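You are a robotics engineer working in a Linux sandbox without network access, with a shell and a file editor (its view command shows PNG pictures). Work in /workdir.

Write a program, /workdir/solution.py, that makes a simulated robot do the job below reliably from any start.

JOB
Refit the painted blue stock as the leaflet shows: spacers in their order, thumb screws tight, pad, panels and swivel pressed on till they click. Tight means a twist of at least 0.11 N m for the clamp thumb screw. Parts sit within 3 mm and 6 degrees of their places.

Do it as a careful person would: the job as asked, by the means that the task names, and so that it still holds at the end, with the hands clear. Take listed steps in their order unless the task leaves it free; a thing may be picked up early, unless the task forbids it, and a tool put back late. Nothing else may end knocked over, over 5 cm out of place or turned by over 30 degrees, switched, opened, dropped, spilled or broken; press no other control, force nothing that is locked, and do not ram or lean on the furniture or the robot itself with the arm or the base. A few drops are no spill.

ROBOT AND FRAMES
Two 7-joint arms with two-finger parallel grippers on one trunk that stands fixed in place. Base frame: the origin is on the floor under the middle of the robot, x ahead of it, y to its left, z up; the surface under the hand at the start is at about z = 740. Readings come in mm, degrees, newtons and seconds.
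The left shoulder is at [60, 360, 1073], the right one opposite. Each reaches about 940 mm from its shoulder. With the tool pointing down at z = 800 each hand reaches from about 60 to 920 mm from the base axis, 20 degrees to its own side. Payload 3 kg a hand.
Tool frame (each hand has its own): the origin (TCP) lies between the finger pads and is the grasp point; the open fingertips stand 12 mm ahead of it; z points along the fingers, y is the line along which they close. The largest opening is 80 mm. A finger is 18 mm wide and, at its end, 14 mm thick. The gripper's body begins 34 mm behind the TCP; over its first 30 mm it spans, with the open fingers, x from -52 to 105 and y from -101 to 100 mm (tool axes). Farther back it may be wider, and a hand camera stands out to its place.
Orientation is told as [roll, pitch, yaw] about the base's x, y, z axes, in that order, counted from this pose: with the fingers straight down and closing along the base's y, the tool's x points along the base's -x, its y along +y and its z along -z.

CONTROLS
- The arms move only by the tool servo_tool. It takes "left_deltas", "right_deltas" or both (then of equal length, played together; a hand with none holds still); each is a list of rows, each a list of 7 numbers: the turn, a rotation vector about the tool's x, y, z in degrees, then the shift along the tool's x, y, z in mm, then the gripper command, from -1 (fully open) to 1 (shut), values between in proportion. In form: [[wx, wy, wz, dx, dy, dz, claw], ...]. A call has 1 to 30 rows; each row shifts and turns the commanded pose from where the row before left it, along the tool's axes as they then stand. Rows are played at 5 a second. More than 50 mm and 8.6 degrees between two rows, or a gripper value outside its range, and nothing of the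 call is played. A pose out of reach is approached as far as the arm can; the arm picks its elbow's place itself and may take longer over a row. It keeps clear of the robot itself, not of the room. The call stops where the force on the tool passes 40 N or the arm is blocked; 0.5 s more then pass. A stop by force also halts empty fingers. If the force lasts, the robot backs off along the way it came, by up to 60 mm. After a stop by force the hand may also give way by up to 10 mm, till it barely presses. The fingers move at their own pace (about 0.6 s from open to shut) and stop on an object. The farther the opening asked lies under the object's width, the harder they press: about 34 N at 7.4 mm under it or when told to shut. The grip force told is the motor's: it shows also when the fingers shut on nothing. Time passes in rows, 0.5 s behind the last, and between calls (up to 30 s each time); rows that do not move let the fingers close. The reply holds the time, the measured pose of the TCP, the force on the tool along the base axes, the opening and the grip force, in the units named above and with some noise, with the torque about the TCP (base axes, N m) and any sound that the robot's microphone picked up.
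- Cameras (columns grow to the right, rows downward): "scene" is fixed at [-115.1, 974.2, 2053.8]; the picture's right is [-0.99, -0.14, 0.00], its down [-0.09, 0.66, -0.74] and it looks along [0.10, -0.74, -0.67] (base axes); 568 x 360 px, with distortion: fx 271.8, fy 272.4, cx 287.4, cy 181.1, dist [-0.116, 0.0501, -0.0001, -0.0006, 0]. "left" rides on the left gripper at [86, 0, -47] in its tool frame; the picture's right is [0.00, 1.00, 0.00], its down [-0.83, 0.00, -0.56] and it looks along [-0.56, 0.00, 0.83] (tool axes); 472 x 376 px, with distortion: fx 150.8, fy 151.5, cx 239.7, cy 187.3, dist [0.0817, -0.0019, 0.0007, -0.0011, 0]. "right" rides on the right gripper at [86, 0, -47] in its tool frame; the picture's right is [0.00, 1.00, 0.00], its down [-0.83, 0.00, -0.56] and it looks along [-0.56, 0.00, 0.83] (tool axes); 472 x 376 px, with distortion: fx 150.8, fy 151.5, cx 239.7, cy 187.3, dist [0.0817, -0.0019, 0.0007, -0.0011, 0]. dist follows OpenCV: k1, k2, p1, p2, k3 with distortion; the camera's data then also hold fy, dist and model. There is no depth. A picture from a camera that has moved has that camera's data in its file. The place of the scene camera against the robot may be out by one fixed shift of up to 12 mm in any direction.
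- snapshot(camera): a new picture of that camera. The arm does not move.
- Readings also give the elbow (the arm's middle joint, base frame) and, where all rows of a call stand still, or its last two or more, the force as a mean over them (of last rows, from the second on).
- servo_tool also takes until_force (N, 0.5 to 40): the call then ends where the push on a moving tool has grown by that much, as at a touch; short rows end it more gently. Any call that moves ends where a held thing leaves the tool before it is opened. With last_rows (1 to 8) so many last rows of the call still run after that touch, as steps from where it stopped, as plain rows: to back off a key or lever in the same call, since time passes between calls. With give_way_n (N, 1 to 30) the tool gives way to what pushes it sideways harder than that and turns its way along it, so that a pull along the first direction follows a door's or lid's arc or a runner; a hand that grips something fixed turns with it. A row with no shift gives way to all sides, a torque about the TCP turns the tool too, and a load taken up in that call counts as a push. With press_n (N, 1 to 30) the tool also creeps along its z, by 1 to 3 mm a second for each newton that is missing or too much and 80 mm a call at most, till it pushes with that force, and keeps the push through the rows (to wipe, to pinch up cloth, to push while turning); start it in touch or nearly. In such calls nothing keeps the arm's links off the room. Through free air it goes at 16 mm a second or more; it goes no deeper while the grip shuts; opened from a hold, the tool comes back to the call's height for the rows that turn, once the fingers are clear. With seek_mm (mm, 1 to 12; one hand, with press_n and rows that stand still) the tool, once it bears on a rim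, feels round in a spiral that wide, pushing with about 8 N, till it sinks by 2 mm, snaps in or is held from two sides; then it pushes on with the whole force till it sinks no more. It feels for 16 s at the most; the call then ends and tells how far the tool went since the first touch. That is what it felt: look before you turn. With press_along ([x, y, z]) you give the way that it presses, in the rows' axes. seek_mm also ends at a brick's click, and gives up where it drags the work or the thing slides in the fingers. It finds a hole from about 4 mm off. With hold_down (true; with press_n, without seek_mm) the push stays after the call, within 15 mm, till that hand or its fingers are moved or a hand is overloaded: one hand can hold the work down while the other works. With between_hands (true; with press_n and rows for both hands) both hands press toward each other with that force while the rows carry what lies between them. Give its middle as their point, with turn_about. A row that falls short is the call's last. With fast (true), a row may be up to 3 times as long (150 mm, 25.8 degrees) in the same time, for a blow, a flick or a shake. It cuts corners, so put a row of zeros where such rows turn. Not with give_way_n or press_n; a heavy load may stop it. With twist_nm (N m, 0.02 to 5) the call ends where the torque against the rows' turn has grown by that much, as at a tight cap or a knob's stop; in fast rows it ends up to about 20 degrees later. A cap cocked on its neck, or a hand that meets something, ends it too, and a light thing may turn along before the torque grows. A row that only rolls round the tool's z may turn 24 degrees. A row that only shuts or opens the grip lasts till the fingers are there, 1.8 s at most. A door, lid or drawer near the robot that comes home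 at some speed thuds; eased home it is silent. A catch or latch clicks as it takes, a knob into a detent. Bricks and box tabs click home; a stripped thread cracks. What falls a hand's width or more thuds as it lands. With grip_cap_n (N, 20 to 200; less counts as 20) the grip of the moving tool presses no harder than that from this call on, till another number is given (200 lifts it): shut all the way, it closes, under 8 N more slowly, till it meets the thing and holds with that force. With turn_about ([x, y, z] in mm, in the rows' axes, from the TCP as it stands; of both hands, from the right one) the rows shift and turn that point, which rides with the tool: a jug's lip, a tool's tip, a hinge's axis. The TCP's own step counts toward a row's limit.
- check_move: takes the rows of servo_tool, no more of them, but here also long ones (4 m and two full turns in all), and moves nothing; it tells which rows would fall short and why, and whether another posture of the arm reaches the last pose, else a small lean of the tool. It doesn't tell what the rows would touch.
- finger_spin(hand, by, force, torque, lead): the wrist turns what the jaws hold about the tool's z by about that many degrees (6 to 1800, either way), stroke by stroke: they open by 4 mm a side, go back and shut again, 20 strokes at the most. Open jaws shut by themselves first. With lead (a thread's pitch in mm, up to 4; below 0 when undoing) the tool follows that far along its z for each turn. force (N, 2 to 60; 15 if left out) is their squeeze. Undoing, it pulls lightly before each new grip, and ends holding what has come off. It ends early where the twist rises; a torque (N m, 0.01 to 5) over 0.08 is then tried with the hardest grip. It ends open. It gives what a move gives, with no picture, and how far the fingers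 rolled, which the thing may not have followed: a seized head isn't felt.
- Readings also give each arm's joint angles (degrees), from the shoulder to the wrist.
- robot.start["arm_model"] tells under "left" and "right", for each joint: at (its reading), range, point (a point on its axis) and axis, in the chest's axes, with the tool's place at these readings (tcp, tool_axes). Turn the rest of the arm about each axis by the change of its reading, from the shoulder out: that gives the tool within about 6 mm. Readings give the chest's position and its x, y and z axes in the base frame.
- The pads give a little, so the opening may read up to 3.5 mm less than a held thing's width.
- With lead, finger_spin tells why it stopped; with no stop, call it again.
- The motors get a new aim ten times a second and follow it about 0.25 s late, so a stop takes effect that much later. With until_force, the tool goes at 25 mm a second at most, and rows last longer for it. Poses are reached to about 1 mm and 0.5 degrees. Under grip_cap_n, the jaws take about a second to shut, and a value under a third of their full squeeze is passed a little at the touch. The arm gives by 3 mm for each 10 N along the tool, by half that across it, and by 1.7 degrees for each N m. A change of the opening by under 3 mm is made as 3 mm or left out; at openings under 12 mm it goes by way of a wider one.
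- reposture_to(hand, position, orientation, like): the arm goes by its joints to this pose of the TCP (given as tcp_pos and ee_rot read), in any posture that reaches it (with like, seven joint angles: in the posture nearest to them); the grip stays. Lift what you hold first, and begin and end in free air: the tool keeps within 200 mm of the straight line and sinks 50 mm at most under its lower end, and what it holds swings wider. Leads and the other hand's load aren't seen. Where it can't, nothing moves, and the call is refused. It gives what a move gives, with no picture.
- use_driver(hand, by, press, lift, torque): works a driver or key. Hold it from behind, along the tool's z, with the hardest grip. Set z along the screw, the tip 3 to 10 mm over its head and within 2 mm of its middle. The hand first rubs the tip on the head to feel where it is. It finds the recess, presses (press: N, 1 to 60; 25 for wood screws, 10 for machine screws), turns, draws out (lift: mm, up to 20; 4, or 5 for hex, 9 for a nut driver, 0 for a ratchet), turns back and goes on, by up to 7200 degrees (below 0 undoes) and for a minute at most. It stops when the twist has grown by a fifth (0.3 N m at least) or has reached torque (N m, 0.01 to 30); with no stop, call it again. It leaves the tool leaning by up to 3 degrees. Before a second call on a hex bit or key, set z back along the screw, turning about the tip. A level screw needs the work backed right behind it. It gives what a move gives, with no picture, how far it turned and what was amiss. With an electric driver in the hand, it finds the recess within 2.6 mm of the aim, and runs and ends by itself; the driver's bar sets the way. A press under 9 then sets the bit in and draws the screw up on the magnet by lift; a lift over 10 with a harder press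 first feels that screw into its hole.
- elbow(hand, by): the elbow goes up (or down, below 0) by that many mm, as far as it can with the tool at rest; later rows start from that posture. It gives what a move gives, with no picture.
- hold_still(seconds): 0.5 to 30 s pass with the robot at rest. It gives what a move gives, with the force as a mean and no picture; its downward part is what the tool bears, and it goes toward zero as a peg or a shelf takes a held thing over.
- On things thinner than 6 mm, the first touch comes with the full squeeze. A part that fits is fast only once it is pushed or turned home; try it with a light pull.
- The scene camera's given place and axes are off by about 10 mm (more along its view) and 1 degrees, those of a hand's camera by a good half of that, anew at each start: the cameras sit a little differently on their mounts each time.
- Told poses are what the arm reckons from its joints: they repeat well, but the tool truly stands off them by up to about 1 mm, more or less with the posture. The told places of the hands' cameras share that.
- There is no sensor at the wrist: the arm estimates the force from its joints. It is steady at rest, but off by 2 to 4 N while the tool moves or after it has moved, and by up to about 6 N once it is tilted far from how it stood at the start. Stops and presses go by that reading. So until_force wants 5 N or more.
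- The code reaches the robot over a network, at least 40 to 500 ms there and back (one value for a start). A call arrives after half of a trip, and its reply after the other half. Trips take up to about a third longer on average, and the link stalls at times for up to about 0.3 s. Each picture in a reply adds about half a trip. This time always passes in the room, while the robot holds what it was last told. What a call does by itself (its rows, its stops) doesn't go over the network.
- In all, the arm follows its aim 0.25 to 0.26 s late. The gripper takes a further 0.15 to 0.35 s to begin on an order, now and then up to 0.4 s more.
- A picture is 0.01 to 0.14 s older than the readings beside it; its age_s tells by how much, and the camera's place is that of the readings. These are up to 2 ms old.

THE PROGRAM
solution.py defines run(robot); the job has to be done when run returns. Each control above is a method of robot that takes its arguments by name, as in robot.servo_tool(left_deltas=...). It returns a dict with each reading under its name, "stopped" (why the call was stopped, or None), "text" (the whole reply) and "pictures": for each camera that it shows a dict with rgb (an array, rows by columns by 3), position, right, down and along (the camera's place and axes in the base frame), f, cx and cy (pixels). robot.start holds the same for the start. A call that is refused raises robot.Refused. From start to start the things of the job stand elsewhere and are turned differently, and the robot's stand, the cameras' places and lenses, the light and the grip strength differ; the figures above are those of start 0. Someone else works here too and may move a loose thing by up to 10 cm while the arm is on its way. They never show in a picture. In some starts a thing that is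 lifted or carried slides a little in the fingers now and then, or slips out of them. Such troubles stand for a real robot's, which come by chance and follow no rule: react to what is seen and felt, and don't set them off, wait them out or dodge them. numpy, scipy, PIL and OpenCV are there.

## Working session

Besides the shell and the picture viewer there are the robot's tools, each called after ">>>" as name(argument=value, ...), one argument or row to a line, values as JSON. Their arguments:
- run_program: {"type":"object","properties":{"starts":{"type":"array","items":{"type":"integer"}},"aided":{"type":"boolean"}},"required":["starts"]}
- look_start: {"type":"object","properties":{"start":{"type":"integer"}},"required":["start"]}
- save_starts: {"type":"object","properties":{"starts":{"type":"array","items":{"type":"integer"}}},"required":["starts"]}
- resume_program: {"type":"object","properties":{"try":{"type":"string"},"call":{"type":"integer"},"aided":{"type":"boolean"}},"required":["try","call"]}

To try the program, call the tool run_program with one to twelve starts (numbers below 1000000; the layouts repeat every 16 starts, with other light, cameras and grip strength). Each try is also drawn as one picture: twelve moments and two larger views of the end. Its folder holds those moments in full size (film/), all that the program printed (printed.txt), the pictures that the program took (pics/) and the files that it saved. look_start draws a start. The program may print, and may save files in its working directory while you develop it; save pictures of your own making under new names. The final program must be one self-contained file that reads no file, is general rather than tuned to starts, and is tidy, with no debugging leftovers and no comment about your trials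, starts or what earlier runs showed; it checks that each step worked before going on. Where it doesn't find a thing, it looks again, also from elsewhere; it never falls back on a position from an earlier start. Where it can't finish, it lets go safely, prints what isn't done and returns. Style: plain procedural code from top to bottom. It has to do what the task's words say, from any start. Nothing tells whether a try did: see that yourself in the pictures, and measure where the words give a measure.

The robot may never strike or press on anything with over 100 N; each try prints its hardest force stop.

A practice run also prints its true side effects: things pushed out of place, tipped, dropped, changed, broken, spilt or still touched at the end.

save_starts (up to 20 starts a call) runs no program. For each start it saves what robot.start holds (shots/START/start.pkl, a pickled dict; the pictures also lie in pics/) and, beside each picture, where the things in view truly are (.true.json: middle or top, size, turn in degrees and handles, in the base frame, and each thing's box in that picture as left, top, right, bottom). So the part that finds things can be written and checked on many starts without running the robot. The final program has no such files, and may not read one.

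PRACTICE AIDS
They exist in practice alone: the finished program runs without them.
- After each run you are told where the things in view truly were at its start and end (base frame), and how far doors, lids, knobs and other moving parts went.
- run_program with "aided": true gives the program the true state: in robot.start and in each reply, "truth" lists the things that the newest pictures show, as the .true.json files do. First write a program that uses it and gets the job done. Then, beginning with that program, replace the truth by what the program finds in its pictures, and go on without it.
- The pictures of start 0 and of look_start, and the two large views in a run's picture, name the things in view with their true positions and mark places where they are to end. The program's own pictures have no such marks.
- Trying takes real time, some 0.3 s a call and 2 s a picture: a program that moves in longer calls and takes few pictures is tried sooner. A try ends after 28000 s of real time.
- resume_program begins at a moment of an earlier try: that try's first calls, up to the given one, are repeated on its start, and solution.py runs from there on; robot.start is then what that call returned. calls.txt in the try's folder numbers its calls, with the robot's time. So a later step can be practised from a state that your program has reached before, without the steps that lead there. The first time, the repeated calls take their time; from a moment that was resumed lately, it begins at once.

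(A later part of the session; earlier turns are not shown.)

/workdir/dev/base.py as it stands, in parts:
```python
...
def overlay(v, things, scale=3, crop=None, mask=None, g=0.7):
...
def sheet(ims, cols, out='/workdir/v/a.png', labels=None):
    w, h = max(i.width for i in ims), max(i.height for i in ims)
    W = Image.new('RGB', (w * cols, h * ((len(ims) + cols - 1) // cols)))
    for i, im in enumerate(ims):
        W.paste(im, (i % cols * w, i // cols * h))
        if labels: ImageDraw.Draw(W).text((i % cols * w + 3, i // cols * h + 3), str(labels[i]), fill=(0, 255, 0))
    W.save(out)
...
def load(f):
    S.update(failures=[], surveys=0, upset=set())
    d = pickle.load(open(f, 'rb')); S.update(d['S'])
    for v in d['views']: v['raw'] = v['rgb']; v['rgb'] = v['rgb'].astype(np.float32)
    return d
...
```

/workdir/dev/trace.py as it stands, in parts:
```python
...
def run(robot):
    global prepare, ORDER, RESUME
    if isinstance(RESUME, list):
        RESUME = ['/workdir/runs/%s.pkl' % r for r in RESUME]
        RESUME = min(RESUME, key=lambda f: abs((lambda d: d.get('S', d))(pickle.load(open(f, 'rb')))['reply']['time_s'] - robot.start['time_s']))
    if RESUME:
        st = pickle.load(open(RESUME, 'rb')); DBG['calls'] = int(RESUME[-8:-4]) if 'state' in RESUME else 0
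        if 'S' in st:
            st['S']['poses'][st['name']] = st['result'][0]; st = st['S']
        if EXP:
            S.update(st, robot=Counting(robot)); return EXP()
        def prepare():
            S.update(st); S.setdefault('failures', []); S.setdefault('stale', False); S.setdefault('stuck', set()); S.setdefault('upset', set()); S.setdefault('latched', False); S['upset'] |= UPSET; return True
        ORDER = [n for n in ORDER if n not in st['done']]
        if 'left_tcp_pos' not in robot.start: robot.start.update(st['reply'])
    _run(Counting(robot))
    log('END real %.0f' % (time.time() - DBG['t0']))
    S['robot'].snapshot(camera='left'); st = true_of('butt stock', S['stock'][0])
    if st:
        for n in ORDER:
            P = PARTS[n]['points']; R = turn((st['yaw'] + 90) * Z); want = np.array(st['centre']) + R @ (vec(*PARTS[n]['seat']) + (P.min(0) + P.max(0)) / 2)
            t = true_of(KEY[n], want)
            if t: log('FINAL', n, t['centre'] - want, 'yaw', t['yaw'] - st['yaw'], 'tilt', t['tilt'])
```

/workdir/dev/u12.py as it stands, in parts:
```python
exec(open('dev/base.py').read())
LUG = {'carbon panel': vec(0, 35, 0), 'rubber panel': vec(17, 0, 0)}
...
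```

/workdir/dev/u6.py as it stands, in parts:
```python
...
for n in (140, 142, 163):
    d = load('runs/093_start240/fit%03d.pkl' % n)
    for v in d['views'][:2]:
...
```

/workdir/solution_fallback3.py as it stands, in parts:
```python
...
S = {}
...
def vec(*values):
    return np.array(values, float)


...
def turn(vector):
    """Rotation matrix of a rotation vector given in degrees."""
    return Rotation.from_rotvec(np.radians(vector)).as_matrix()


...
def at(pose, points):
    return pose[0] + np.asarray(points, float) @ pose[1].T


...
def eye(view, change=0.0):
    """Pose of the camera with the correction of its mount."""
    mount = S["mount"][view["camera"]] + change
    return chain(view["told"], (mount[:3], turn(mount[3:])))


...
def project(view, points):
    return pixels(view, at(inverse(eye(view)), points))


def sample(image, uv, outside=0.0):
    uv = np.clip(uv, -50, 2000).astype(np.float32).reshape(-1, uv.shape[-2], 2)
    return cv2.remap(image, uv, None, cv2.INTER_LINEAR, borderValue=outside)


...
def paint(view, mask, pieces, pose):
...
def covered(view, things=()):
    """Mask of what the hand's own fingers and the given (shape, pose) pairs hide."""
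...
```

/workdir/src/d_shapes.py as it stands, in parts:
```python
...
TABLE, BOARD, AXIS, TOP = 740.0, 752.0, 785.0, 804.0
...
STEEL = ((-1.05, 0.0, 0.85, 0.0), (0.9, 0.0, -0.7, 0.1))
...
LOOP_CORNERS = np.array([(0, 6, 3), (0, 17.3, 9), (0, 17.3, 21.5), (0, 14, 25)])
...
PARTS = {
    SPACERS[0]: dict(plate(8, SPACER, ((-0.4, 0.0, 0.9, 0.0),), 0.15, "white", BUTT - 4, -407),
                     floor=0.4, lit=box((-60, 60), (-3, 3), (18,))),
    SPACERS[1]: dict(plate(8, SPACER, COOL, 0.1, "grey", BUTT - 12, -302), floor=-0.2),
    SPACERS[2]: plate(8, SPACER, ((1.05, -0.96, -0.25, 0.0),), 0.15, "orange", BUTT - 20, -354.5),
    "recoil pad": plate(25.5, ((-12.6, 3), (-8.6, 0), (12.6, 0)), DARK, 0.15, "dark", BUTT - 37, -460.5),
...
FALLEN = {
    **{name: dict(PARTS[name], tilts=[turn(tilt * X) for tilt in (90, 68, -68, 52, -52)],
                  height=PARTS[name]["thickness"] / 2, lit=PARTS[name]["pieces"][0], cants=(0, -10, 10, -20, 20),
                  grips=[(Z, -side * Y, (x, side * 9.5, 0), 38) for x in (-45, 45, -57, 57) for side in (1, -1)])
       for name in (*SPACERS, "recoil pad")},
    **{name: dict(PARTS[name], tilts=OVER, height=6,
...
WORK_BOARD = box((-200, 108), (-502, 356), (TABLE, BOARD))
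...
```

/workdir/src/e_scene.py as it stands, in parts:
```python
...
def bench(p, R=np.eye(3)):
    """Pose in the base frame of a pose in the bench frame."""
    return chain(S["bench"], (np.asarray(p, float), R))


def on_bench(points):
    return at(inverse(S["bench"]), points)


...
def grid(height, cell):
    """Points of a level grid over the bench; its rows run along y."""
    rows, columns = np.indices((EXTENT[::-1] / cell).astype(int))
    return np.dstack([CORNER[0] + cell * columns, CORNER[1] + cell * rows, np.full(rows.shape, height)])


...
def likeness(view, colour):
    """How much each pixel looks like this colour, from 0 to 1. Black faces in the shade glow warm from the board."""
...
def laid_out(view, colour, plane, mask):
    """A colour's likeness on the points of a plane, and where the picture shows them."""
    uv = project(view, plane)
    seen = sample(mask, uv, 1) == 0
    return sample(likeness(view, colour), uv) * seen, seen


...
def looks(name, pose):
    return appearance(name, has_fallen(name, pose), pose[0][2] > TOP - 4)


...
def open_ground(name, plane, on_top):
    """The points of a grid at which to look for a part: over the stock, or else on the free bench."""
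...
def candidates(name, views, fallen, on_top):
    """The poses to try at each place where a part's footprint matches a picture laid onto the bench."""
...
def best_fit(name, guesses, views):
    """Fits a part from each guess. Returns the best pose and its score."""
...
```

```bash
cd /workdir && cat > dev/sw.py <<'E'
exec(open('dev/base.py').read())
import os
if os.path.exists('dev/sw_patch.py') and 'P' in sys.argv: exec(open('dev/sw_patch.py').read())
C = {'081_start75': [((-109,124,772), 'fit206 fit216 survey215')],
     '093_start240': [((-16,-192,811), 'fit140'), ((-21,-189,811), 'fit154 fit163 survey153 survey162')],
     '094_start244': [((33,-141,824), 'fit230 fit246 survey245 survey261')],
     '094_start246': [((-150,16,759), 'fit201')],
     '094_start247': [((-43,67,759), 'fit274 survey289')],
     '094_start248': [((-116,49,759), 'fit210')],
     '094_start249': [((52,-171,811), 'fit165 survey174'), ((117,-130,749), 'fit189 fit208 survey198 survey207')],
     '094_start251': [((-106,81,759), 'fit161'), ((131,-193,748), 'fit172 fit185 survey184 survey200')],
     '094_start252': [((0,-182,824), 'fit255 fit271 survey270'), ((29,-171,811), 'fit274 fit284 survey283 survey296')]}
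cases = [(r + '/' + f, vec(*p)) for r, L in C.items() for p, fs in L for f in fs.split()]
only = [a for a in sys.argv[1:] if a != 'P']
if only: cases = [c for c in cases if any(o in c[0] for o in only)]
def one(c):
    f, true = c
    d = load('runs/%s.pkl' % f); S['upset'].add('swivel'); S['poses'].pop('swivel', None); t0 = time.time()
    res = []
    for fallen, top in ((1, 1), (0, 1), (1, 0), (0, 0)):
        for g in candidates('swivel', d['views'], fallen, top):
            pose, sc = best_fit('swivel', g, d['views'])
            P = PARTS['swivel']['points']; e = np.linalg.norm(on_bench(at(pose, (P.min(0) + P.max(0)) / 2)) - true)
            res.append((sc, e, fallen, top, pose))
    res.sort(key=lambda e: -e[0])
    good = [e for e in res if e[1] < 9]; bad = [e for e in res if e[1] >= 9]
    v = min(d['views'], key=lambda v: np.linalg.norm(eye(v)[0] - bench(true)[0]) + 1000 * sample(covered(v), project(v, [bench(true)[0]]), 1)[0, 0])
    pose = (good or [(0, 0, 0, 0, bench(true))])[0][4]
    im = overlay(v, [(looks('swivel', pose), pose)], 3, (200, 190))
    return ('%-22s good %s  bad %s  n=%d %.0fs' % (f[4:], ['%.2f e%.1f f%d' % e[:3] for e in good[:2]], ['%.2f e%.0f f%d t%d' % e[:4] for e in bad[:1]], len(res), time.time() - t0)).replace("'", ''), im
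import multiprocessing as mp
with mp.Pool(2) as pool: R = pool.map(one, cases, 1)
for t, _ in R: print(t)
sheet([im for _, im in R], 8, labels=[c[0][9:] for c in cases])
E
export OMP_NUM_THREADS=1 OPENBLAS_NUM_THREADS=1; time python3 dev/sw.py
```

```text
multiprocessing.pool.RemoteTraceback: 
"""
Traceback (most recent call last):
  File "/workdir/dev/sw.py", line 27, in one
    v = min(d['views'], key=lambda v: np.linalg.norm(eye(v)[0] - bench(true)[0]) + 1000 * sample(covered(v), project(v, [bench(true)[0]]), 1)[0, 0])
  File "/workdir/dev/sw.py", line 27, in <lambda>
    v = min(d['views'], key=lambda v: np.linalg.norm(eye(v)[0] - bench(true)[0]) + 1000 * sample(covered(v), project(v, [bench(true)[0]]), 1)[0, 0])
                                                                                   ~~~~~^~~~~~~~~~~~~~~~~~~~~~~~~~~~~~~~~~~~~~~~~~~~~~~~~~~~~~~~~~~
OverflowError: Python integer 1000 out of bounds for uint8
"""

The above exception was the direct cause of the following exception:

Traceback (most recent call last):
  File "/workdir/dev/sw.py", line 32, in <module>
    with mp.Pool(2) as pool: R = pool.map(one, cases, 1)
                                 ~~~~~~~~^^^^^^^^^^^^^^^
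OverflowError: Python integer 1000 out of bounds for uint8

real	1m43.622s
user	3m22.674s
sys	0m1.341s
```

```bash
cd /workdir && sed -i 's/+ 1000 \* sample/+ 1000.0 * sample/' dev/sw.py && export OMP_NUM_THREADS=1 OPENBLAS_NUM_THREADS=1; time python3 dev/sw.py
```

```text
start75/fit206         good []  bad [0.11 e88 f1 t1]  n=14 10s
start75/fit216         good [0.48 e1.8 f0]  bad [0.09 e13 f1 t0]  n=15 10s
start75/survey215      good [0.32 e2.2 f0]  bad [0.15 e246 f1 t1]  n=16 12s
start240/fit140        good [0.59 e1.7 f1]  bad [0.28 e71 f1 t0]  n=11 6s
start240/fit154        good [0.52 e1.9 f1]  bad [0.13 e69 f1 t1]  n=5 4s
start240/fit163        good []  bad [0.06 e658 f1 t0]  n=7 5s
start240/survey153     good []  bad [0.07 e13 f1 t1]  n=16 11s
start240/survey162     good []  bad [0.14 e118 f1 t1]  n=16 12s
start244/fit230        good [0.03 e4.8 f0]  bad [0.12 e148 f1 t1]  n=10 8s
start244/fit246        good []  bad [0.15 e184 f1 t1]  n=8 5s
start244/survey245     good []  bad [0.15 e65 f1 t1]  n=11 9s
start244/survey261     good [0.03 e4.9 f0]  bad [0.15 e36 f1 t1]  n=16 13s
start246/fit201        good []  bad [0.18 e108 f1 t1]  n=8 5s
start247/fit274        good [0.31 e2.2 f1, 0.03 e5.2 f0]  bad [0.15 e116 f1 t1]  n=12 6s
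start247/survey289     good [0.29 e4.0 f1]  bad [0.17 e356 f1 t0]  n=16 13s
start248/fit210        good [0.52 e3.0 f1]  bad [0.08 e119 f1 t1]  n=10 5s
start249/fit165        good []  bad [0.07 e98 f1 t1]  n=16 7s
start249/survey174     good []  bad [0.28 e12 f1 t1]  n=16 12s
start249/fit189        good []  bad [0.10 e17 f1 t0]  n=10 5s
start249/fit208        good [0.15 e4.2 f1]  bad [0.08 e127 f1 t1]  n=10 5s
start249/survey198     good []  bad [0.12 e19 f1 t0]  n=16 8s
start249/survey207     good []  bad [0.24 e127 f1 t1]  n=16 8s
start251/fit161        good [0.36 e0.5 f1]  bad [0.09 e120 f1 t1]  n=10 5s
start251/fit172        good []  bad [0.15 e239 f1 t0]  n=10 6s
start251/fit185        good []  bad [0.10 e79 f1 t1]  n=16 8s
start251/survey184     good []  bad [0.14 e192 f1 t1]  n=16 8s
start251/survey200     good []  bad [0.11 e104 f0 t1]  n=16 8s
start252/fit255        good []  bad [0.16 e142 f1 t1]  n=16 7s
start252/fit271        good []  bad [0.13 e92 f1 t0]  n=11 5s
start252/survey270     good []  bad [0.14 e102 f1 t1]  n=14 7s
start252/fit274        good []  bad [0.09 e11 f1 t1]  n=2 2s
start252/fit284        good []  bad [0.22 e95 f1 t1]  n=10 5s
start252/survey283     good [0.16 e1.7 f1]  bad [0.13 e343 f1 t1]  n=16 8s
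start252/survey296     good []  bad [0.19 e13 f1 t1]  n=16 8s
real	2m9.796s
user	4m13.437s
sys	0m1.652s
```

View /workdir/v/a.png

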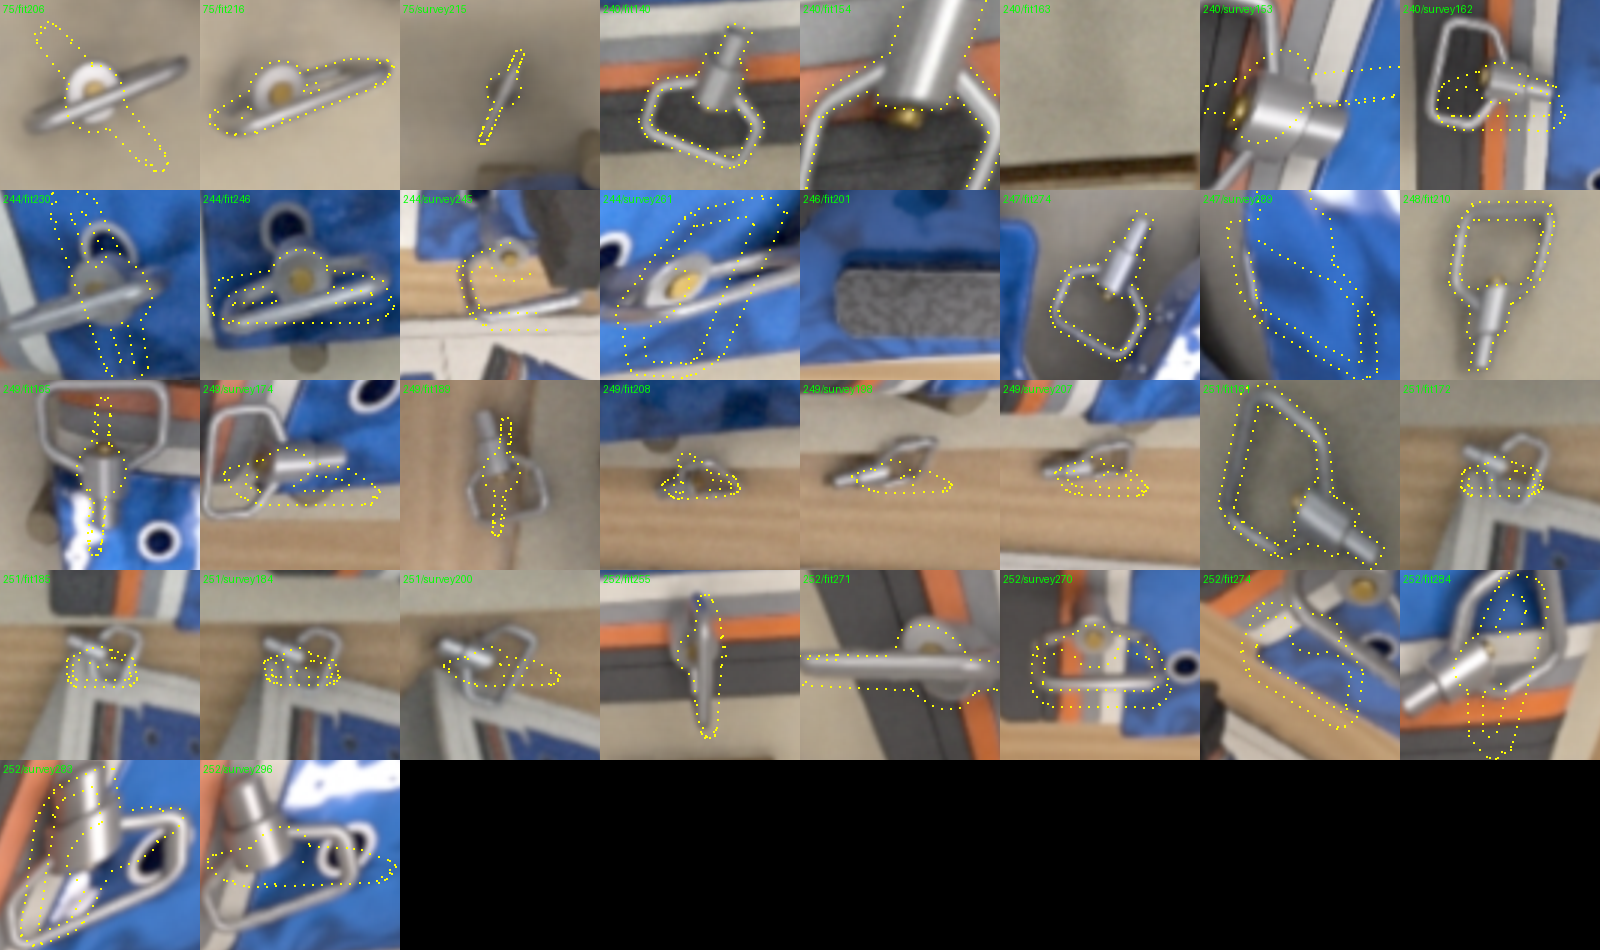

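```bash
cd /workdir && grep -v -E "^ *[0-9]+ +[0-9]+ +(fit|far) " runs/094_start251/log.txt | awk '$1>=1050 && $1<=1215' | cut -c1-190; echo; grep -v -E "^ *[0-9]+ +[0-9]+ +(fit|far) " runs/094_start249/log.txt | awk '$1>=1060 && $1<=1210' | cut -c1-170; sed -n '/^def rescue/,/^def levelling/p' src/f_plan.py
```

```text
1050  1712       heard: thud
1051  1712   INJECTED SLIP swivel near [-84.5  66.3 864.6]
1051  1716 TROUBLE <run_path>.Trouble: the swivel has slipped ['refit', 'f', 'refit', 'bring', 'drop_in', 'travel', 'check_grip']
1053  1718 PART swivel real 858
1053  1718   recover swivel
1083  1763   nudge swivel from [-89.1  86.7 768.9] (array([  0., -16.,   0.]), 14.772112139820965) by [-77.4 -20.4   0. ]
1091  1784      feel right [-77.4 -20.4   0. ] went 2.0 at [-90.9  85.3 770.2] F [ 1.   0.1 -0.7] stop
1112  1816   carry swivel to [  28.3 -146.9  811.2] yaw -92
1112  1816   pick right swivel cost 4.5 lean [ 3.  -1.2] yaw 105 at [-10.9  -3.6  -8.5] cant None
1117  1828     shut on 12.2 miss [-0.2 -0.3 -0.1] F [0.5 1.1 1. ] J [29.8, 43.5, 20.9, 107.1, -26.2, 30.8, -37.9]
1118  1830    picked w 12.2
1118  1830   pass_on right taker at [ 1.   0.  23.7] z [-0.5  0.  -0.9] to [  28.3 -146.9  811.2]
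1129  1855     shut on 35.4 miss [ 0.1 -0.3 -0.2] F [1.  3.8 0.5] J [78.0, 2.5, -39.4, 137.7, 131.3, 25.8, -164.4]
1134  1864   passed [78.0, 2.6, -39.4, 137.7, 131.3, 25.8, -164.5] [-32.5, -17.7, 12.8, 148.7, 5.2, 48.8, -24.1]
1140  1874   INJECTED SLIP swivel over [  27.  -146.9  856.6]
1140  1874 TROUBLE <run_path>.Trouble: the swivel has slipped ['refit', 'f', 'refit', 'f', 'recover', 'rearrange', 'f', 'carry', 'drop_in', 'look_in_hand', 'f', 'look_in_hand', 'check_grip']
1142  1876 PART swivel real 996
1142  1876   recover swivel
1144  1880       SHORT left [-2.6 -1.6  2.6] at [ 447.4  498.4 1002.6] [-0.1, 0.0, 0.3] J [109.9, 27.7, -129.9, 148.0, 26.3, 53.8, -39.6] F [ 0.2 -0.3 -0.2]
1173  1921 TROUBLE <run_path>.Trouble: the swivel is not where it was ['refit', 'f', 'refit', 'f', 'recover', 'locate']
1175  1932 PART swivel real 1059
1175  1932   survey
1205  1962    leaflet [202.  -8.   0.] -18.2 score 0.58
1205  1962   recover swivel

1065  1497   INJECTED SLIP swivel over [  31.8 -142.9  842.4]
1065  1497 TROUBLE <run_path>.Trouble: the swivel has slipped ['refit', 'f', 'refit', 'bring', 'drop_in', 'look_in_hand', 'f', 'look_in_hand', 'check_grip']
1067  1499 PART swivel real 832
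1067  1499   recover swivel
1082  1513 TROUBLE <run_path>.Trouble: the swivel is not where it was ['refit', 'f', 'refit', 'f', 'recover', 'locate']
1084  1532 PART swivel real 893
1084  1532   survey
1114  1558    leaflet [190. -80.   0.] -4.5 score 0.61
1114  1558   recover swivel
1129  1579 TROUBLE <run_path>.Trouble: the swivel is not where it was ['refit', 'f', 'refit', 'f', 'recover', 'locate']
1131  1592 PART swivel real 993
1131  1592   survey
1163  1621    leaflet [190. -80.   0.] -4.5 score 0.60
1163  1621   recover swivel
1181  1651   nudge swivel from [  30.7 -170.6  822.4] (array([-12.,  -0.,   0.]), -0.023614013822458806) by [40. -0.  0.]
1188  1671      feel right [40. -0.  0.] went 13.9 at [  44.6 -171.2  822.8] F [1.4 1.8 0.5] stop
1203  1683 TROUBLE <run_path>.Trouble: the swivel is not where it was ['refit', 'f', 'refit', 'f', 'recover', 'locate']
1205  1697 PART swivel real 1116
1205  1697   survey
def rescue_grasps(name):
    """Ways to take up a part that has fallen over."""
    found, shape = [], FALLEN[name]
    for rank, side, spare in itertools.product(range(len(shape["grips"])), (1, -1), (14, 8)):
        across, down, centre, width = shape["grips"][rank]
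        y, points = side * across, hand_points(width + spare, width)
        for angle, cant, back in itertools.product(range(-45, 46, 15), shape.get("cants", (0,)), (0, 2, 4)):
            z = turn(-angle * y) @ down
            pose = (centre - back * z, np.c_[np.cross(y, z), y, z] @ turn(cant * X))
            if at(inverse(pose), PARTS[name]["points"])[:, 2].min() > -31:
                found.append(dict(pose=pose, width=width, jaws=width + spare, points=points, style=(rank, side, angle),
                                  cost=rank / 4 + abs(angle) / 10 + abs(cant) / 3 + back + 1.5 * (14 - spare)))
    return found


def ranked(maps, hand, pose, choices):
    """The grasps that can be taken on a part in this pose, as (cost, grasp), the cheapest first."""
    costs = []
    for grasp in choices:
        tool_pose = chain(pose, grasp["pose"])
        if abs(tool_pose[1][2, 1]) < grasp.get("slope", 0.5) and tool_pose[1][2, 2] < -0.5:
            costs.append((grasp["cost"] + awkwardness(maps, hand, tool_pose, grasp["points"]), grasp))
    return sorted((entry for entry in costs if entry[0] < math.inf), key=lambda entry: entry[0])


def deliveries(maps, hand, name, grip_pose, points):
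    """For a part held thus, the tool poses that put it into its seat, as (cost, pose), the cheapest first."""
    costs = []
    for p, R in twins(name, seat(name)):
        tool_pose = chain((p, R), grip_pose)
        letting_go = tool_pose[0] + S["stock"][1] @ PARTS[name]["clear"], tool_pose[1]
        costs.append((awkwardness(maps, hand, letting_go, points), tool_pose))
    return sorted((entry for entry in costs if entry[0] < math.inf), key=lambda entry: entry[0])


def final_grasps(maps, hand, name):
    """The grasps with which a part can be put into its seat, each with the best tool pose there."""
    found = [(grasp, deliveries(maps, hand, name, grasp["pose"], grasp["points"]))
             for grasp in grasps(name) if grasp["final"]]
    return [dict(grasp, cost=grasp["cost"] + ways[0][0], delivery=ways[0][1]) for grasp, ways in found if ways]


def direct_grasp(hand, name):
    maps, pose = margin_maps(name), S["poses"][name]
    for _, grasp in ranked(maps, hand, pose, final_grasps(maps, hand, name))[:12]:
        if reachable(hand, [chain(pose, grasp["pose"]), grasp["delivery"]]):
            return grasp
    return None


def free_floor(heights, name):
    """For each cell, how far it is from anything but bare board outside the zones where the hands have yet to work."""
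    taken = heights.copy()
    for zone in zones_to_keep(name):
        enter(taken, zone + Z)
    return cv2.distanceTransform((taken == BOARD).astype(np.uint8), cv2.DIST_L2, 3) * CELL


def zones_to_keep(name):
    butt = [BUTT_ZONE] if "recoil pad" not in S["done"] else []
    return butt + ([COMB_ZONE] if name != "cheek rest" and SCREWS[1] not in S["done"] else [])


def parkings(hand, name, choices, away):
    """Pairs of one of these grasps and a free place on the board from which the part can go straight to its seat."""
    shape, pose, maps = PARTS[name], S["poses"][name], margin_maps(name)
    finisher = hand_for(name) if shape["kind"] == "plate" else hand
    second, floor = final_grasps(margin_maps(*loose()), finisher, name), free_floor(maps[-1][0], name)
    rest = shape.get("rest", np.eye(3))
    height = BOARD - (shape["points"] @ rest.T)[:, 2].min()
    places = []
    for x, y, yaw in itertools.product(range(-180, 100, 20), range(-480, 350, 25), range(0, 360, 45)):
        place = bench(vec(x, y, height), turn(yaw * Z) @ rest)
        distance = np.linalg.norm(place[0] - pose[0])
        may_roll_off = shape["kind"] == "screw" and from_the_edge(place[0]) < 30
        if distance >= away and not may_roll_off and under(floor, place, shape["hull"])[0].min() > 8:
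            places.append(((distance + np.linalg.norm(place[0] - seat(name)[0])) / 80, place))
    plans = []
    for cost, place in sorted(places, key=lambda entry: entry[0])[:300 if choices else 0]:
        onward = ranked(maps, finisher, place, second)
        for there, grasp in ranked(maps, hand, place, choices)[:1] if onward else ():
            plans.append((cost + there + onward[0][0], grasp, place))
        if len(plans) >= 40:
            break
    return [plan[1:] for plan in sorted(plans, key=lambda plan: plan[0])[:12]]


def relocation(hand, name, away):
    """A grasp that can be taken on a part, and a free place to carry it to; None if there is none."""
    pose = S["poses"][name]
    choices = [dict(grasp, cost=cost) for cost, grasp in ranked(margin_maps(name), hand, pose, grasps(name))[:60]]
    for grasp, place in parkings(hand, name, choices, away):
        if reachable(hand, [chain(pose, grasp["pose"]), chain(place, grasp["pose"])]):
            return grasp, place
    return None


def swept(grasp):
    """Points of a hand on its way to a grasp, in the part's axes, and the room that each of them needs."""
    points = np.vstack([grasp["points"] - back * Z for back in (0, 10, 25)])
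    return at(grasp["pose"], points), np.tile(np.where(grasp["points"][:, 2] > -30, 1.8, 7.0), 3)


def meeting(poses):
    """For two tool poses in a part's axes: the cost of the part's best pose in the air for both arms, and that pose."""
    left, right = (poses[hand][1][:, 2] for hand in HANDS)
    spread = math.degrees(math.acos(np.clip(left @ right, -1, 1)))
    best = (math.inf, None)
    for swing in (0, 30, -30) if 80 < spread < 151 else ():
        across, up = unit(right - left), -unit(left + right)
        place = MEETING, turn(swing * Z) @ np.array([np.cross(across, up), across, up])
        tools = {hand: chain(place, poses[hand]) for hand in HANDS}
        wrists = [abs(wrist_angle(hand, pose, unwrapped_yaw(hand, pose)) + 15) for hand, pose in tools.items()]
        cost = spread / 15 + abs(swing) / 15 + sum(wrists) / 40
        if max(wrists) < 110 and cost < best[0]:
            best = cost, place
    return best


def offers(giver, name, wanted):
    """Those wanted grasps that the other hand can take while the giver holds up a fallen part, with what that needs."""
    styles, pairs, found = set(), [], []
    for cost, given in ranked(margin_maps(name), giver, S["poses"][name], rescue_grasps(name)):
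        if given["style"] not in styles:
            styles.add(given["style"])
            points, room = swept(given)
            tree = cKDTree(points)
            for grasp in wanted:
                more, place = meeting({giver: given["pose"], other(giver): grasp["pose"]})
                if place:
                    offer = dict(grasp, cost=cost + more + grasp["cost"], given=given, meeting=place)
                    pairs.append((tree, room, offer))
    for tree, room, grasp in sorted(pairs, key=lambda pair: pair[2]["cost"]):
        points, needed = swept(grasp)
        gaps, nearest = tree.query(points, distance_upper_bound=15)
        if (gaps > needed + room[nearest % len(room)]).all():
            found.append(grasp)
        if len(found) >= 100:
            break
    return found


def rescue(giver, name):
    """An offer that both arms can do, and where the other hand then puts the part; None if there is none.

    The swivel, which stands up only in a hole, goes straight to its seat.
    """
    taker, pose = other(giver), S["poses"][name]
    if name == "swivel":
        found = offers(giver, name, final_grasps(margin_maps(name), taker, name))[:12]
        plans = [(grasp, chain(grasp["delivery"], inverse(grasp["pose"]))) for grasp in found]
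    else:
        wanted = sorted(grasps(name), key=lambda grasp: grasp["cost"])[:250]
        plans = parkings(taker, name, offers(giver, name, wanted), 0.0)
    for grasp, place in plans:
        if (reachable(giver, [chain(where, grasp["given"]["pose"]) for where in (pose, grasp["meeting"])])
                and reachable(taker, [chain(where, grasp["pose"]) for where in (grasp["meeting"], place)])):
            return grasp, place
    return None


def on_its_lugs(name, pose):
    """The pose that a panel which has tipped onto a long edge has once it is level again; else the pose itself."""
    p, R = pose
    foot = p - 8 * R[:, 2]
    tipped = name == "carbon panel" and abs(R[2, 0]) > 0.25 and foot[2] < floor_under(foot) + 3
    return (vec(foot[0], foot[1], floor_under(foot) + 8), turn(heading(R[:, 0]) * Z)) if tipped else pose


def cramped(maps, name, pose):
    return clearance(maps[2][0], pose, PARTS[name]["points"]) < -3


def cheapest_stroke(hand, plans):
    """Of (cost, tool pose, shift, the part's pose afterwards), the cheapest that the arm can do, without its cost."""
    for _, pose, by, after in sorted((plan for plan in plans if plan[0] < math.inf), key=lambda plan: plan[0])[:12]:
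        if reachable(hand, [pose, (pose[0] + by, pose[1])]):
            return pose, by, after
    return None


def levelling_stroke(hand, name):
```

```bash
cd /workdir && sed -n '/^def pushing_stroke/,$p' src/f_plan.py; sed -n '/^def drop_in/,/^def /p' src/i_seat.py; sed -n '/^def fit(/,/^def /p' src/c_vision.py
```

```text
def pushing_stroke(hand, name, last_resort=False):
    """A level stroke of the shut fingertips that pushes a part to where the fingers can get at it, or further still.

    As a last resort, a place where they only just fit will do, or a part of the way there.
    """
    def prospect(by):
        after = on_its_lugs(name, (p + by, R))
        onward = ranked(maps if last_resort else maps[:2], hand, after, choices)
        trouble = 20 * cramped(maps, name, after) + 8 * (abs(from_the_edge(after[0])) < 20)
        return onward[0][0] / 4 + trouble if onward else math.inf

    (p, R), maps, plans = S["poses"][name], margin_maps(name), []
    choices = rescue_grasps(name) if has_fallen(name, (p, R)) else grasps(name)[::3]
    edge = heading(R[:, np.abs(R[2, :2]).argmin()])
    lenient = cv2.erode(maps[-1][0], np.ones((3, 3), np.uint8))
    for angle in range(0, 360, 15):
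        way = S["bench"][1] @ turn(angle * Z) @ X
        lengths = free_run(lenient, name, way)
        enough = next((length for length in lengths[:2] + lengths[2::3] if prospect(length * way) < math.inf), None)
        if enough is None:
            continue
        oblique = abs(math.sin(math.radians(2 * (heading(way) - edge)))) * (name not in SCREWS)
        lengths = [length for length in lengths if length <= enough + 30 and (last_resort or length > enough - 30)]
        costs = {length: min(prospect(length * way), 40 if last_resort else math.inf) + 35 * oblique + enough / 15
                 - (length - enough) / 5 for length in lengths}
        for cost, pose, run in pushers(maps, hand, at((p, R), PARTS[name]["pieces"][0]), way, max(costs) + 10):
            more, length = min(((costs[length], length) for length in costs if length < run), default=(math.inf, 0))
            plans.append((cost + more, pose, (length + 10) * way, (p + length * way, R)))
    return cheapest_stroke(hand, plans)


def pushers(maps, hand, body, way, most):
    """Tool poses with the shut fingertips low behind a body, as (cost, pose, how far they can go along a way)."""
    points, middle, found = hand_points(0), body.mean(0), []
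    along = (body - middle) @ way
    behind, rear = middle + (along.min() - 5) * way, body[along < along.min() + 2]
    highest = min(max(middle[2], rear[:, 2].mean() - 3), body[:, 2].max() - 4)
    for yaw, skew, roll, pitch in itertools.product(range(0, 360, 90), (0, 14, -14), (0, 12, -12), (0, 7, 11, -7, -16)):
        R = upright(heading(way) + yaw + skew, roll, pitch)
        tips = points[points[:, 2] > 14.5 - np.ptp(body[:, 2])] @ R.T
        for aside in (0, 6, -6):
            p = behind + aside * np.cross(way, Z) - (tips @ way).max() * way - 10 * R[:, 2]
            p[2] = highest - tips[:, 2].min()
            rooms = (clearance(maps[-1][0], (p + length * way, R), points) - 1.5 for length in range(0, most + 1, 10))
            rooms = list(itertools.takewhile(lambda room: room > 0, rooms))
            if len(rooms) > 2:
                low, run = p - min(rooms) * Z, 10 * (len(rooms) - 1)
                cost = max(awkwardness(maps, hand, (low + share * run * way, R), points) for share in (0, 0.5, 1))
                found.append((cost + abs(aside) / 2 + abs(skew) / 3, (low, R), run))
    return found
def drop_in(hand, name):
    """Puts the held screw, panel or swivel into its holes in the top of the stock."""
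    maps, depth = margin_maps(name), 14.0 if PARTS[name]["kind"] == "screw" else 8.0
    for _ in range(2):
        grip_pose, points = inverse(S["held"][hand][1]), hand_points(opening(hand), opening(hand) + 12)
        ways = deliveries(maps, hand, name, grip_pose, points)
        way = next((pose for spare in (15, 0) for _, pose in ways if reachable(hand, [pose], spare)), None)
        if not way:
            raise Trouble("the %s sits too askew in the fingers" % name)
        goal = chain(way, S["held"][hand][1])
        travel(hand, *way)
        shift(hand, 0.0, rest=1)
        look_in_hand(hand)
        if np.linalg.norm(angle_of(holding_pose(hand, goal)[1] @ way[1].T)) < 4:
            break
    p, R = holding_pose(hand, goal)
    hop(hand, (p + depth * Z, R), -Z, 10, 7.0)
    if name == "swivel" and opening(hand) < 20:
        click_home(hand, -Z, (12, 18, 24, 30))
        move(hand, 0.8 * tool(hand)[0] + 0.2 * S["command"][hand][0], step=2)
    let_go(hand)


def click_home(hand, way, forces):
def fit(shape, pose, views, masks, play, reaches=(6, 4, 2.5, 1.5, 1.5), mount_play=0.0):
    """Moves a shape until its silhouette lies on the edges in the views.

    play holds the expected errors of the pose (shift, then turn, along the base axes); with
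    mount_play the camera's mount is corrected as well. Returns the pose and the share of the
    silhouette that found an edge.
    """
    play = np.concatenate([play, [0.3], mount_play * vec(1, 1, 1, 0.12, 0.12, 0.12)])
    free = np.flatnonzero(play)
    total, support = np.zeros(13), 0.0
    for reach in reaches:
        slopes, misses, weights = [], [], []
        for view, mask in zip(views, masks):
            points, uv, normal = contour(view, shape, pose, mask)
            if len(points) < 4:
                continue
            offset, strength = find_edges(tint(view, shape), uv, normal, reach)
            local = at(inverse(eye(view)), at(pose, points))
            flows = [(pixels(view, local + 0.05 * axis) - uv) / 0.05 for axis in (X, Y, Z)]
            slope = np.stack([(flow * normal).sum(1) for flow in flows], 1)
            world = slope @ eye(view)[1].T
            slopes.append(np.hstack([world, np.radians(np.cross(points @ pose[1].T, world)), np.ones((len(uv), 1)),
                                     -slope, np.radians(np.cross(slope, local))]))
            misses.append(offset - total[6])
            weights.append(np.clip(strength / shape["contrast"], 0, 1) ** 2)
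        if not slopes:
            return pose, 0.0
        slopes, misses, weights = np.vstack(slopes)[:, free], np.concatenate(misses), np.concatenate(weights)
        change = np.zeros(13)
        for scale in (reach, reach / 2, reach / 4, reach / 4):
            trust = weights / (1 + ((misses - slopes @ change[free]) / scale) ** 2)
            normal_matrix = slopes.T @ (slopes * trust[:, None]) + np.diag(play[free] ** -2.0)
            pull = slopes.T @ (trust * misses) - total[free] / play[free] ** 2
            change[free] = np.linalg.solve(normal_matrix, pull)
        pose, total = nudged(pose, change), total + change
        if mount_play:
            S["mount"][views[0]["camera"]] = S["mount"][views[0]["camera"]] + change[7:]
        support = np.mean(np.sqrt(weights) * np.exp(-0.5 * ((misses - slopes @ change[free]) / 0.7) ** 2))
    return pose, support
```

```bash
cd /workdir && sed -n '/^def project/,/^def fit/p' src/c_vision.py
```

```text
def project(view, points):
    return pixels(view, at(inverse(eye(view)), points))


def sample(image, uv, outside=0.0):
    uv = np.clip(uv, -50, 2000).astype(np.float32).reshape(-1, uv.shape[-2], 2)
    return cv2.remap(image, uv, None, cv2.INTER_LINEAR, borderValue=outside)


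def tint(view, shape):
    """One-channel picture in which this shape is bright. For a pale one, a floor hides the edge of the board."""
    key = shape["tint"], shape.get("floor", -9.0)
    if key not in view["maps"]:
        colours, table = view["rgb"] / S["white"][view["camera"]], np.array(shape["tint"])
        view["maps"][key] = np.maximum((colours @ table[:, :3].T + table[:, 3]).min(2), key[1]).astype(np.float32)
    return view["maps"][key]


def along_edges(view, corners, seen_from, spacing=3.0):
    """Evenly spaced points on a closed polygon, with the edge that each lies on."""
    following = np.roll(corners, -1, 0)
    uv = np.clip(pixels(view, at(seen_from, corners)), -300, 800)
    ends = np.concatenate([[0], np.cumsum(np.linalg.norm(np.roll(uv, -1, 0) - uv, axis=1))])
    steps = np.linspace(0, ends[-1], max(8, int(ends[-1] / spacing)), endpoint=False)
    edge = np.clip(np.searchsorted(ends, steps, "right") - 1, 0, len(corners) - 1)
    share = (steps - ends[edge]) / np.maximum(np.diff(ends)[edge], 1e-9)
    way = following[edge] - corners[edge]
    return corners[edge] + share[:, None] * way, way


def hull_of(view, piece, seen_from):
    """Points on the silhouette of a convex piece, with their edge directions."""
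    local = at(seen_from, piece)
    flat = local[:, :2] / np.maximum(local[:, 2:], 1.0)
    order = cv2.convexHull(flat.astype(np.float32), returnPoints=False)[:, 0]
    return along_edges(view, piece[order], seen_from)


def paint(view, mask, pieces, pose):
    seen_from = chain(inverse(eye(view)), pose)
    for piece in pieces:
        if at(seen_from, piece)[:, 2].max() > 5:
            uv = pixels(view, at(seen_from, hull_of(view, piece, seen_from)[0]))
            cv2.fillPoly(mask, [np.round(np.clip(uv, -3000, 3000) * 8).astype(np.int32)], 1, shift=3)
    return mask


def covered(view, things=()):
    """Mask of what the hand's own fingers and the given (shape, pose) pairs hide."""
    if "fingers" not in view["maps"]:
        mask = np.zeros(view["rgb"].shape[:2], np.uint8)
        if "tool" in view:
            paint(view, mask, finger_pieces(view["jaws"]), view["tool"])
            mask[GRIPPER_ROW:] = 1
        view["maps"]["fingers"] = mask
    mask = view["maps"]["fingers"].copy()
    for shape, pose in things:
        paint(view, mask, shape["pieces"], pose)
    return cv2.dilate(mask, np.ones((5, 5), np.uint8))


def contour(view, shape, pose, hidden):
    """Visible silhouette points in the shape's axes, their pixels and their outward normals."""
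    seen_from = chain(inverse(eye(view)), pose)
    own = np.zeros_like(hidden)
    if "outline" in shape:
        points, ways = along_edges(view, shape["outline"], seen_from)
        sight = points - inverse(seen_from)[0]
        sight /= np.linalg.norm(sight, axis=1, keepdims=True)
        facing_away = (np.cross(Z, ways) * sight).sum(1) / np.linalg.norm(ways, axis=1) > 0.03
        points, ways = points[facing_away], ways[facing_away]
    else:
        points, ways = map(np.concatenate, zip(*(hull_of(view, piece, seen_from) for piece in shape["pieces"])))
        paint(view, own, shape["pieces"], pose)
    local = at(seen_from, points)
    uv = pixels(view, local)
    tangent = pixels(view, at(seen_from, points + 0.01 * ways)) - uv
    normal = tangent[:, ::-1] * vec(1, -1) / np.maximum(np.linalg.norm(tangent, axis=1, keepdims=True), 1e-9)
    if not len(uv):
        return points, uv, normal
    free = (sample(hidden, uv + 2 * normal, 1)[0] + sample(hidden, uv - 2 * normal, 1)[0] == 0) & (local[:, 2] > 15)
    free &= sample(own, uv + 2 * normal)[0] == 0
    return points[free], uv[free], normal[free]


def find_edges(image, uv, normal, reach):
    """Offset and strength of the steepest fall of brightness along each normal."""
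    steps = np.arange(-math.ceil(2 * reach) - 3, math.ceil(2 * reach) + 4) * 0.5
    line = uv[:, None] + steps[:, None] * normal[:, None]
    side = normal[:, None, ::-1] * vec(1, -1)
    profile = sum(sample(image, line + k * side, np.nan) for k in (-1, 0, 1)) / 3
    fall = np.nan_to_num(profile[:, :-4] - profile[:, 4:])
    steps, inner = steps[3:-3], fall[:, 1:-1]
    peak = (inner >= fall[:, :-2]) & (inner > fall[:, 2:])
    best = np.argmax(inner * peak * np.exp(-0.5 * (steps / reach) ** 2), axis=1)
    rows = np.arange(len(uv))
    before, top, after = (fall[rows, best + k] for k in range(3))
    fine = 0.25 * (before - after) / np.minimum(before - 2 * top + after, -1e-6)
    return steps[best] + np.clip(fine, -0.5, 0.5), np.maximum(top, 0) * peak[rows, best]


def nudged(pose, change):
    return pose[0] + change[:3], turn(change[3:6]) @ pose[1]


def fit(shape, pose, views, masks, play, reaches=(6, 4, 2.5, 1.5, 1.5), mount_play=0.0):
```

```bash
cd /workdir && cat > dev/sw_patch.py <<'E'
HALF_LOOP = np.vstack([np.linspace(a, b, n, endpoint=False) for a, b, n in
                       zip(LOOP_CORNERS, [*LOOP_CORNERS[1:], (0, 0, 25)], (3, 3, 1, 4))])
WIRE = np.vstack([HALF_LOOP[1:], HALF_LOOP[1:] * vec(1, -1, 1), [(0, 0, 25)]])
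STEM = np.array([(0, 0, -14), (0, 0, -11), (0, 0, -8)])

def wire_map(views, plane):
    """How much each point of a grid looks like a thin steel line, taking all pictures together."""
    lines, counts = 0.0, 0.3
    for view in views:
        camera = eye(view)[0]
        steep = np.linalg.norm(plane - camera, axis=2) < 1.5 * (camera[2] - plane[..., 2]) + 30
        image, seen = laid_out(view, "steel", plane, covered(view))
        lines = lines + cv2.morphologyEx(image, cv2.MORPH_TOPHAT, np.ones((5, 5), np.uint8)) * steep
        counts = counts + (seen & steep)
    return lines / counts

def candidates(name, views, fallen, on_top):
    tilt, rise = (turn(85 * Y), 6.5) if fallen else (np.eye(3), 15.5)
    wire = (np.vstack([WIRE, STEM]) if fallen else WIRE) @ tilt.T + rise * Z
    floor = grid(TOP, 2.0)
    if not on_top:
        on_board = ((floor > WORK_BOARD.min(0)) & (floor < WORK_BOARD.max(0)))[..., :2].all(2)
        floor[..., 2] = np.where(on_board, BOARD, TABLE)
    levels = np.round(wire[:, 2] / 6) * 6
    layers = {level: wire_map(views, at(S["bench"], floor + level * Z)) for level in set(levels)}
    turns = [turn(yaw * Z) for yaw in range(0, 360, 10)]
    scores = [np.mean([np.roll(layers[level], -np.round(point[1::-1] / 2).astype(int), (0, 1))
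                       for point, level in zip(wire @ R.T, levels)], axis=0) for R in turns]
    score = np.max(scores, 0) * open_ground(name if on_top else 'cheek rest', floor, on_top)
    peaks = np.argwhere((score > 0.15) & (score == cv2.dilate(score, np.ones((15, 15), np.uint8))))
    best = sorted(map(tuple, peaks), key=lambda cell: -score[cell])[:3]
    SC.append(['%.2f' % score[c] for c in best])
    return [[bench(floor[cell] + rise * Z, turns[np.argmax([s[cell] for s in scores])] @ tilt)] for cell in best]
SC = []
E
cat > dev/sw2.py <<'E'
src = open('dev/sw.py').read().split('def one')[0]; exec(src); exec(open('dev/sw_patch.py').read())
def one(c):
    f, true = c
    d = load('runs/%s.pkl' % f); S['upset'].add('swivel'); S['poses'].pop('swivel', None); t0 = time.time()
    res = []
    for fallen, top in ((1, 1), (0, 1), (1, 0), (0, 0)):
        for g, sc in zip(candidates('swivel', d['views'], fallen, top), SC[-1]):
            P = PARTS['swivel']['points']; e = np.linalg.norm(on_bench(at(g[0], (P.min(0) + P.max(0)) / 2)) - true)
            res.append((float(sc), e, fallen, top))
    res.sort(key=lambda e: -e[0])
    good = [e for e in res if e[1] < 9]; bad = [e for e in res if e[1] >= 9]
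    return ('%-22s good %s  bad %s  %.0fs' % (f[4:], ['%.2f e%.1f f%d' % e[:3] for e in good[:2]], ['%.2f e%.0f f%d t%d' % e[:4] for e in bad[:1]], time.time() - t0)).replace("'", '')
import multiprocessing as mp
with mp.Pool(2) as pool: print('\n'.join(pool.map(one, cases, 1)))
E
export OMP_NUM_THREADS=1 OPENBLAS_NUM_THREADS=1; time python3 dev/sw2.py
```

```text
start75/fit206         good [0.59 e3.2 f0]  bad [0.61 e66 f0 t0]  6s
start75/fit216         good [0.55 e2.5 f0]  bad [0.60 e84 f0 t0]  6s
start75/survey215      good [0.52 e1.5 f0]  bad [0.43 e322 f0 t1]  7s
start240/fit140        good [0.62 e3.1 f1]  bad [0.59 e129 f0 t1]  5s
start240/fit154        good [0.62 e3.1 f1]  bad [0.62 e77 f0 t0]  5s
start240/fit163        good []  bad [0.21 e637 f0 t0]  5s
start240/survey153     good [0.54 e2.1 f1]  bad [0.49 e23 f0 t1]  6s
start240/survey162     good [0.45 e2.1 f1]  bad [0.63 e334 f0 t0]  7s
start244/fit230        good []  bad [0.53 e77 f0 t1]  5s
start244/fit246        good [0.45 e3.4 f0]  bad [0.77 e149 f0 t0]  5s
start244/survey245     good []  bad [0.55 e236 f0 t1]  6s
start244/survey261     good [0.40 e7.2 f0]  bad [0.43 e142 f0 t0]  7s
start246/fit201        good []  bad [0.60 e192 f0 t0]  5s
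start247/fit274        good [0.47 e2.2 f1]  bad [0.46 e186 f0 t0]  5s
start247/survey289     good [0.22 e2.6 f1]  bad [0.47 e252 f0 t1]  7s
start248/fit210        good [0.49 e5.0 f1]  bad [0.46 e137 f0 t0]  5s
start249/fit165        good [0.57 e1.2 f1]  bad [0.56 e26 f0 t1]  5s
start249/survey174     good [0.56 e1.1 f1]  bad [0.47 e20 f0 t1]  7s
start249/fit189        good [0.32 e2.3 f1]  bad [0.42 e165 f0 t1]  5s
start249/fit208        good []  bad [0.77 e188 f0 t1]  5s
start249/survey198     good []  bad [0.45 e216 f0 t0]  6s
start249/survey207     good []  bad [0.39 e211 f0 t1]  6s
start251/fit161        good [0.44 e1.8 f1]  bad [0.36 e16 f0 t0]  5s
start251/fit172        good [0.46 e1.4 f1]  bad [0.57 e227 f0 t0]  5s
start251/fit185        good []  bad [0.51 e238 f0 t0]  5s
start251/survey184     good [0.40 e2.3 f1]  bad [0.40 e157 f0 t1]  7s
start251/survey200     good [0.31 e6.6 f1]  bad [0.49 e385 f0 t0]  7s
start252/fit255        good [0.61 e4.2 f0]  bad [0.68 e152 f0 t0]  5s
start252/fit271        good [0.61 e4.6 f0]  bad [0.69 e158 f0 t0]  5s
start252/survey270     good []  bad [0.56 e96 f0 t0]  6s
start252/fit274        good [0.44 e6.9 f1]  bad [0.52 e142 f0 t0]  5s
start252/fit284        good [0.44 e2.7 f1]  bad [0.59 e105 f0 t0]  4s
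start252/survey283     good [0.37 e1.5 f1]  bad [0.49 e134 f0 t0]  6s
start252/survey296     good [0.44 e5.2 f1]  bad [0.57 e24 f0 t1]  6s
real	1m36.761s
user	2m28.326s
sys	0m38.385s
```

```bash
cd /workdir && cat >> dev/sw_patch.py <<'E'
def agreement(shape, pose, views, masks):
    inside, around = [], []
    for view, hidden in zip(views, masks):
        lit = shape["pieces"] if shape["kind"] == "swivel" and shape.get("all") else [shape.get("lit", shape["pieces"][0])]
        body, whole, unlit = (paint(view, np.zeros_like(hidden), pieces, pose) for pieces in
                              (lit, shape["pieces"], shape.get("unlit", [])))
        ring = cv2.dilate(whole, np.ones((9, 9), np.uint8)) > cv2.dilate(whole, np.ones((5, 5), np.uint8))
        inside.append(likeness(view, shape["colour"])[(hidden == 0) & (body > unlit)])
        around.append(likeness(view, shape["colour"])[(hidden == 0) & (ring | (unlit > 0))])
    inside, around = np.concatenate(inside), np.concatenate(around)
    return inside.mean() - 0.7 * around.mean() if min(len(inside), len(around)) > 30 else None
FALLEN['swivel']['all'] = True
ONTOP = dict(tint=(*STEEL, (0.7, 0.0, 0.0, -0.45)), colour="steel", stands_out=tuple(PARTS)[:-1], all=True)
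TOPS = [dict(PARTS['swivel'], **ONTOP), dict(FALLEN['swivel'], **ONTOP)]
def appearance(name, fallen, on_top):
    return TOPS[int(fallen)] if on_top and name == 'swivel' else FALLEN[name] if fallen else PARTS[name]
E
export OMP_NUM_THREADS=1 OPENBLAS_NUM_THREADS=1; time python3 dev/sw.py P
```

```text
start75/fit206         good [0.46 e1.6 f0]  bad [0.06 e92 f0 t1]  n=12 6s
start75/fit216         good [0.48 e1.8 f0]  bad [0.06 e71 f1 t1]  n=12 6s
start75/survey215      good [0.32 e2.2 f0]  bad [0.09 e329 f0 t1]  n=12 8s
start240/fit140        good [0.46 e2.2 f1]  bad [0.23 e20 f1 t1]  n=12 5s
start240/fit154        good [0.43 e2.2 f1]  bad [0.19 e19 f1 t1]  n=12 6s
start240/fit163        good []  bad [0.05 e603 f1 t0]  n=4 6s
start240/survey153     good [0.36 e2.9 f1]  bad [0.10 e22 f1 t1]  n=12 8s
start240/survey162     good [0.31 e2.5 f1]  bad [0.18 e21 f1 t1]  n=12 7s
start244/fit230        good []  bad [0.13 e76 f0 t1]  n=12 6s
start244/fit246        good [0.24 e1.2 f0]  bad [0.08 e132 f0 t1]  n=12 6s
start244/survey245     good []  bad [0.06 e234 f0 t1]  n=12 7s
start244/survey261     good [0.39 e2.0 f0]  bad [0.05 e29 f1 t1]  n=12 7s
start246/fit201        good []  bad [0.09 e116 f0 t1]  n=12 5s
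start247/fit274        good [0.37 e1.7 f1]  bad [0.60 e107 f0 t0]  n=12 5s
start247/survey289     good [0.30 e3.7 f1]  bad [0.45 e516 f0 t0]  n=12 7s
start248/fit210        good [0.56 e3.3 f1]  bad [0.13 e20 f0 t0]  n=12 5s
start249/fit165        good [0.34 e1.5 f1]  bad [0.17 e21 f1 t1]  n=12 5s
start249/survey174     good [0.39 e0.6 f1]  bad [0.46 e59 f1 t0]  n=12 7s
start249/fit189        good [0.35 e1.8 f1]  bad [0.03 e166 f0 t1]  n=12 5s
start249/fit208        good []  bad [0.74 e210 f1 t0]  n=12 5s
start249/survey198     good []  bad [0.13 e19 f1 t0]  n=12 7s
start249/survey207     good []  bad [0.17 e47 f0 t0]  n=12 7s
start251/fit161        good [0.40 e0.5 f1]  bad [0.13 e20 f1 t0]  n=12 5s
start251/fit172        good [0.22 e3.4 f1]  bad [0.56 e225 f0 t0]  n=12 5s
start251/fit185        good []  bad [0.35 e239 f0 t0]  n=12 5s
start251/survey184     good [0.12 e3.5 f1]  bad [0.15 e156 f0 t1]  n=12 7s
start251/survey200     good [0.07 e5.7 f1]  bad [0.05 e327 f0 t1]  n=12 7s
start252/fit255        good [0.25 e2.2 f0]  bad [0.12 e134 f0 t1]  n=12 5s
start252/fit271        good [0.31 e2.0 f0]  bad [0.36 e168 f0 t1]  n=12 6s
start252/survey270     good [0.03 e7.2 f0]  bad [0.11 e26 f0 t1]  n=12 7s
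start252/fit274        good []  bad [0.69 e125 f0 t0]  n=12 5s
start252/fit284        good [0.31 e1.0 f1]  bad [0.16 e94 f0 t1]  n=12 5s
start252/survey283     good [0.28 e3.2 f1]  bad [0.05 e169 f0 t1]  n=12 7s
start252/survey296     good [0.18 e5.5 f1]  bad [0.29 e322 f0 t0]  n=12 7s
real	1m46.505s
user	2m49.764s
sys	0m37.385s
```

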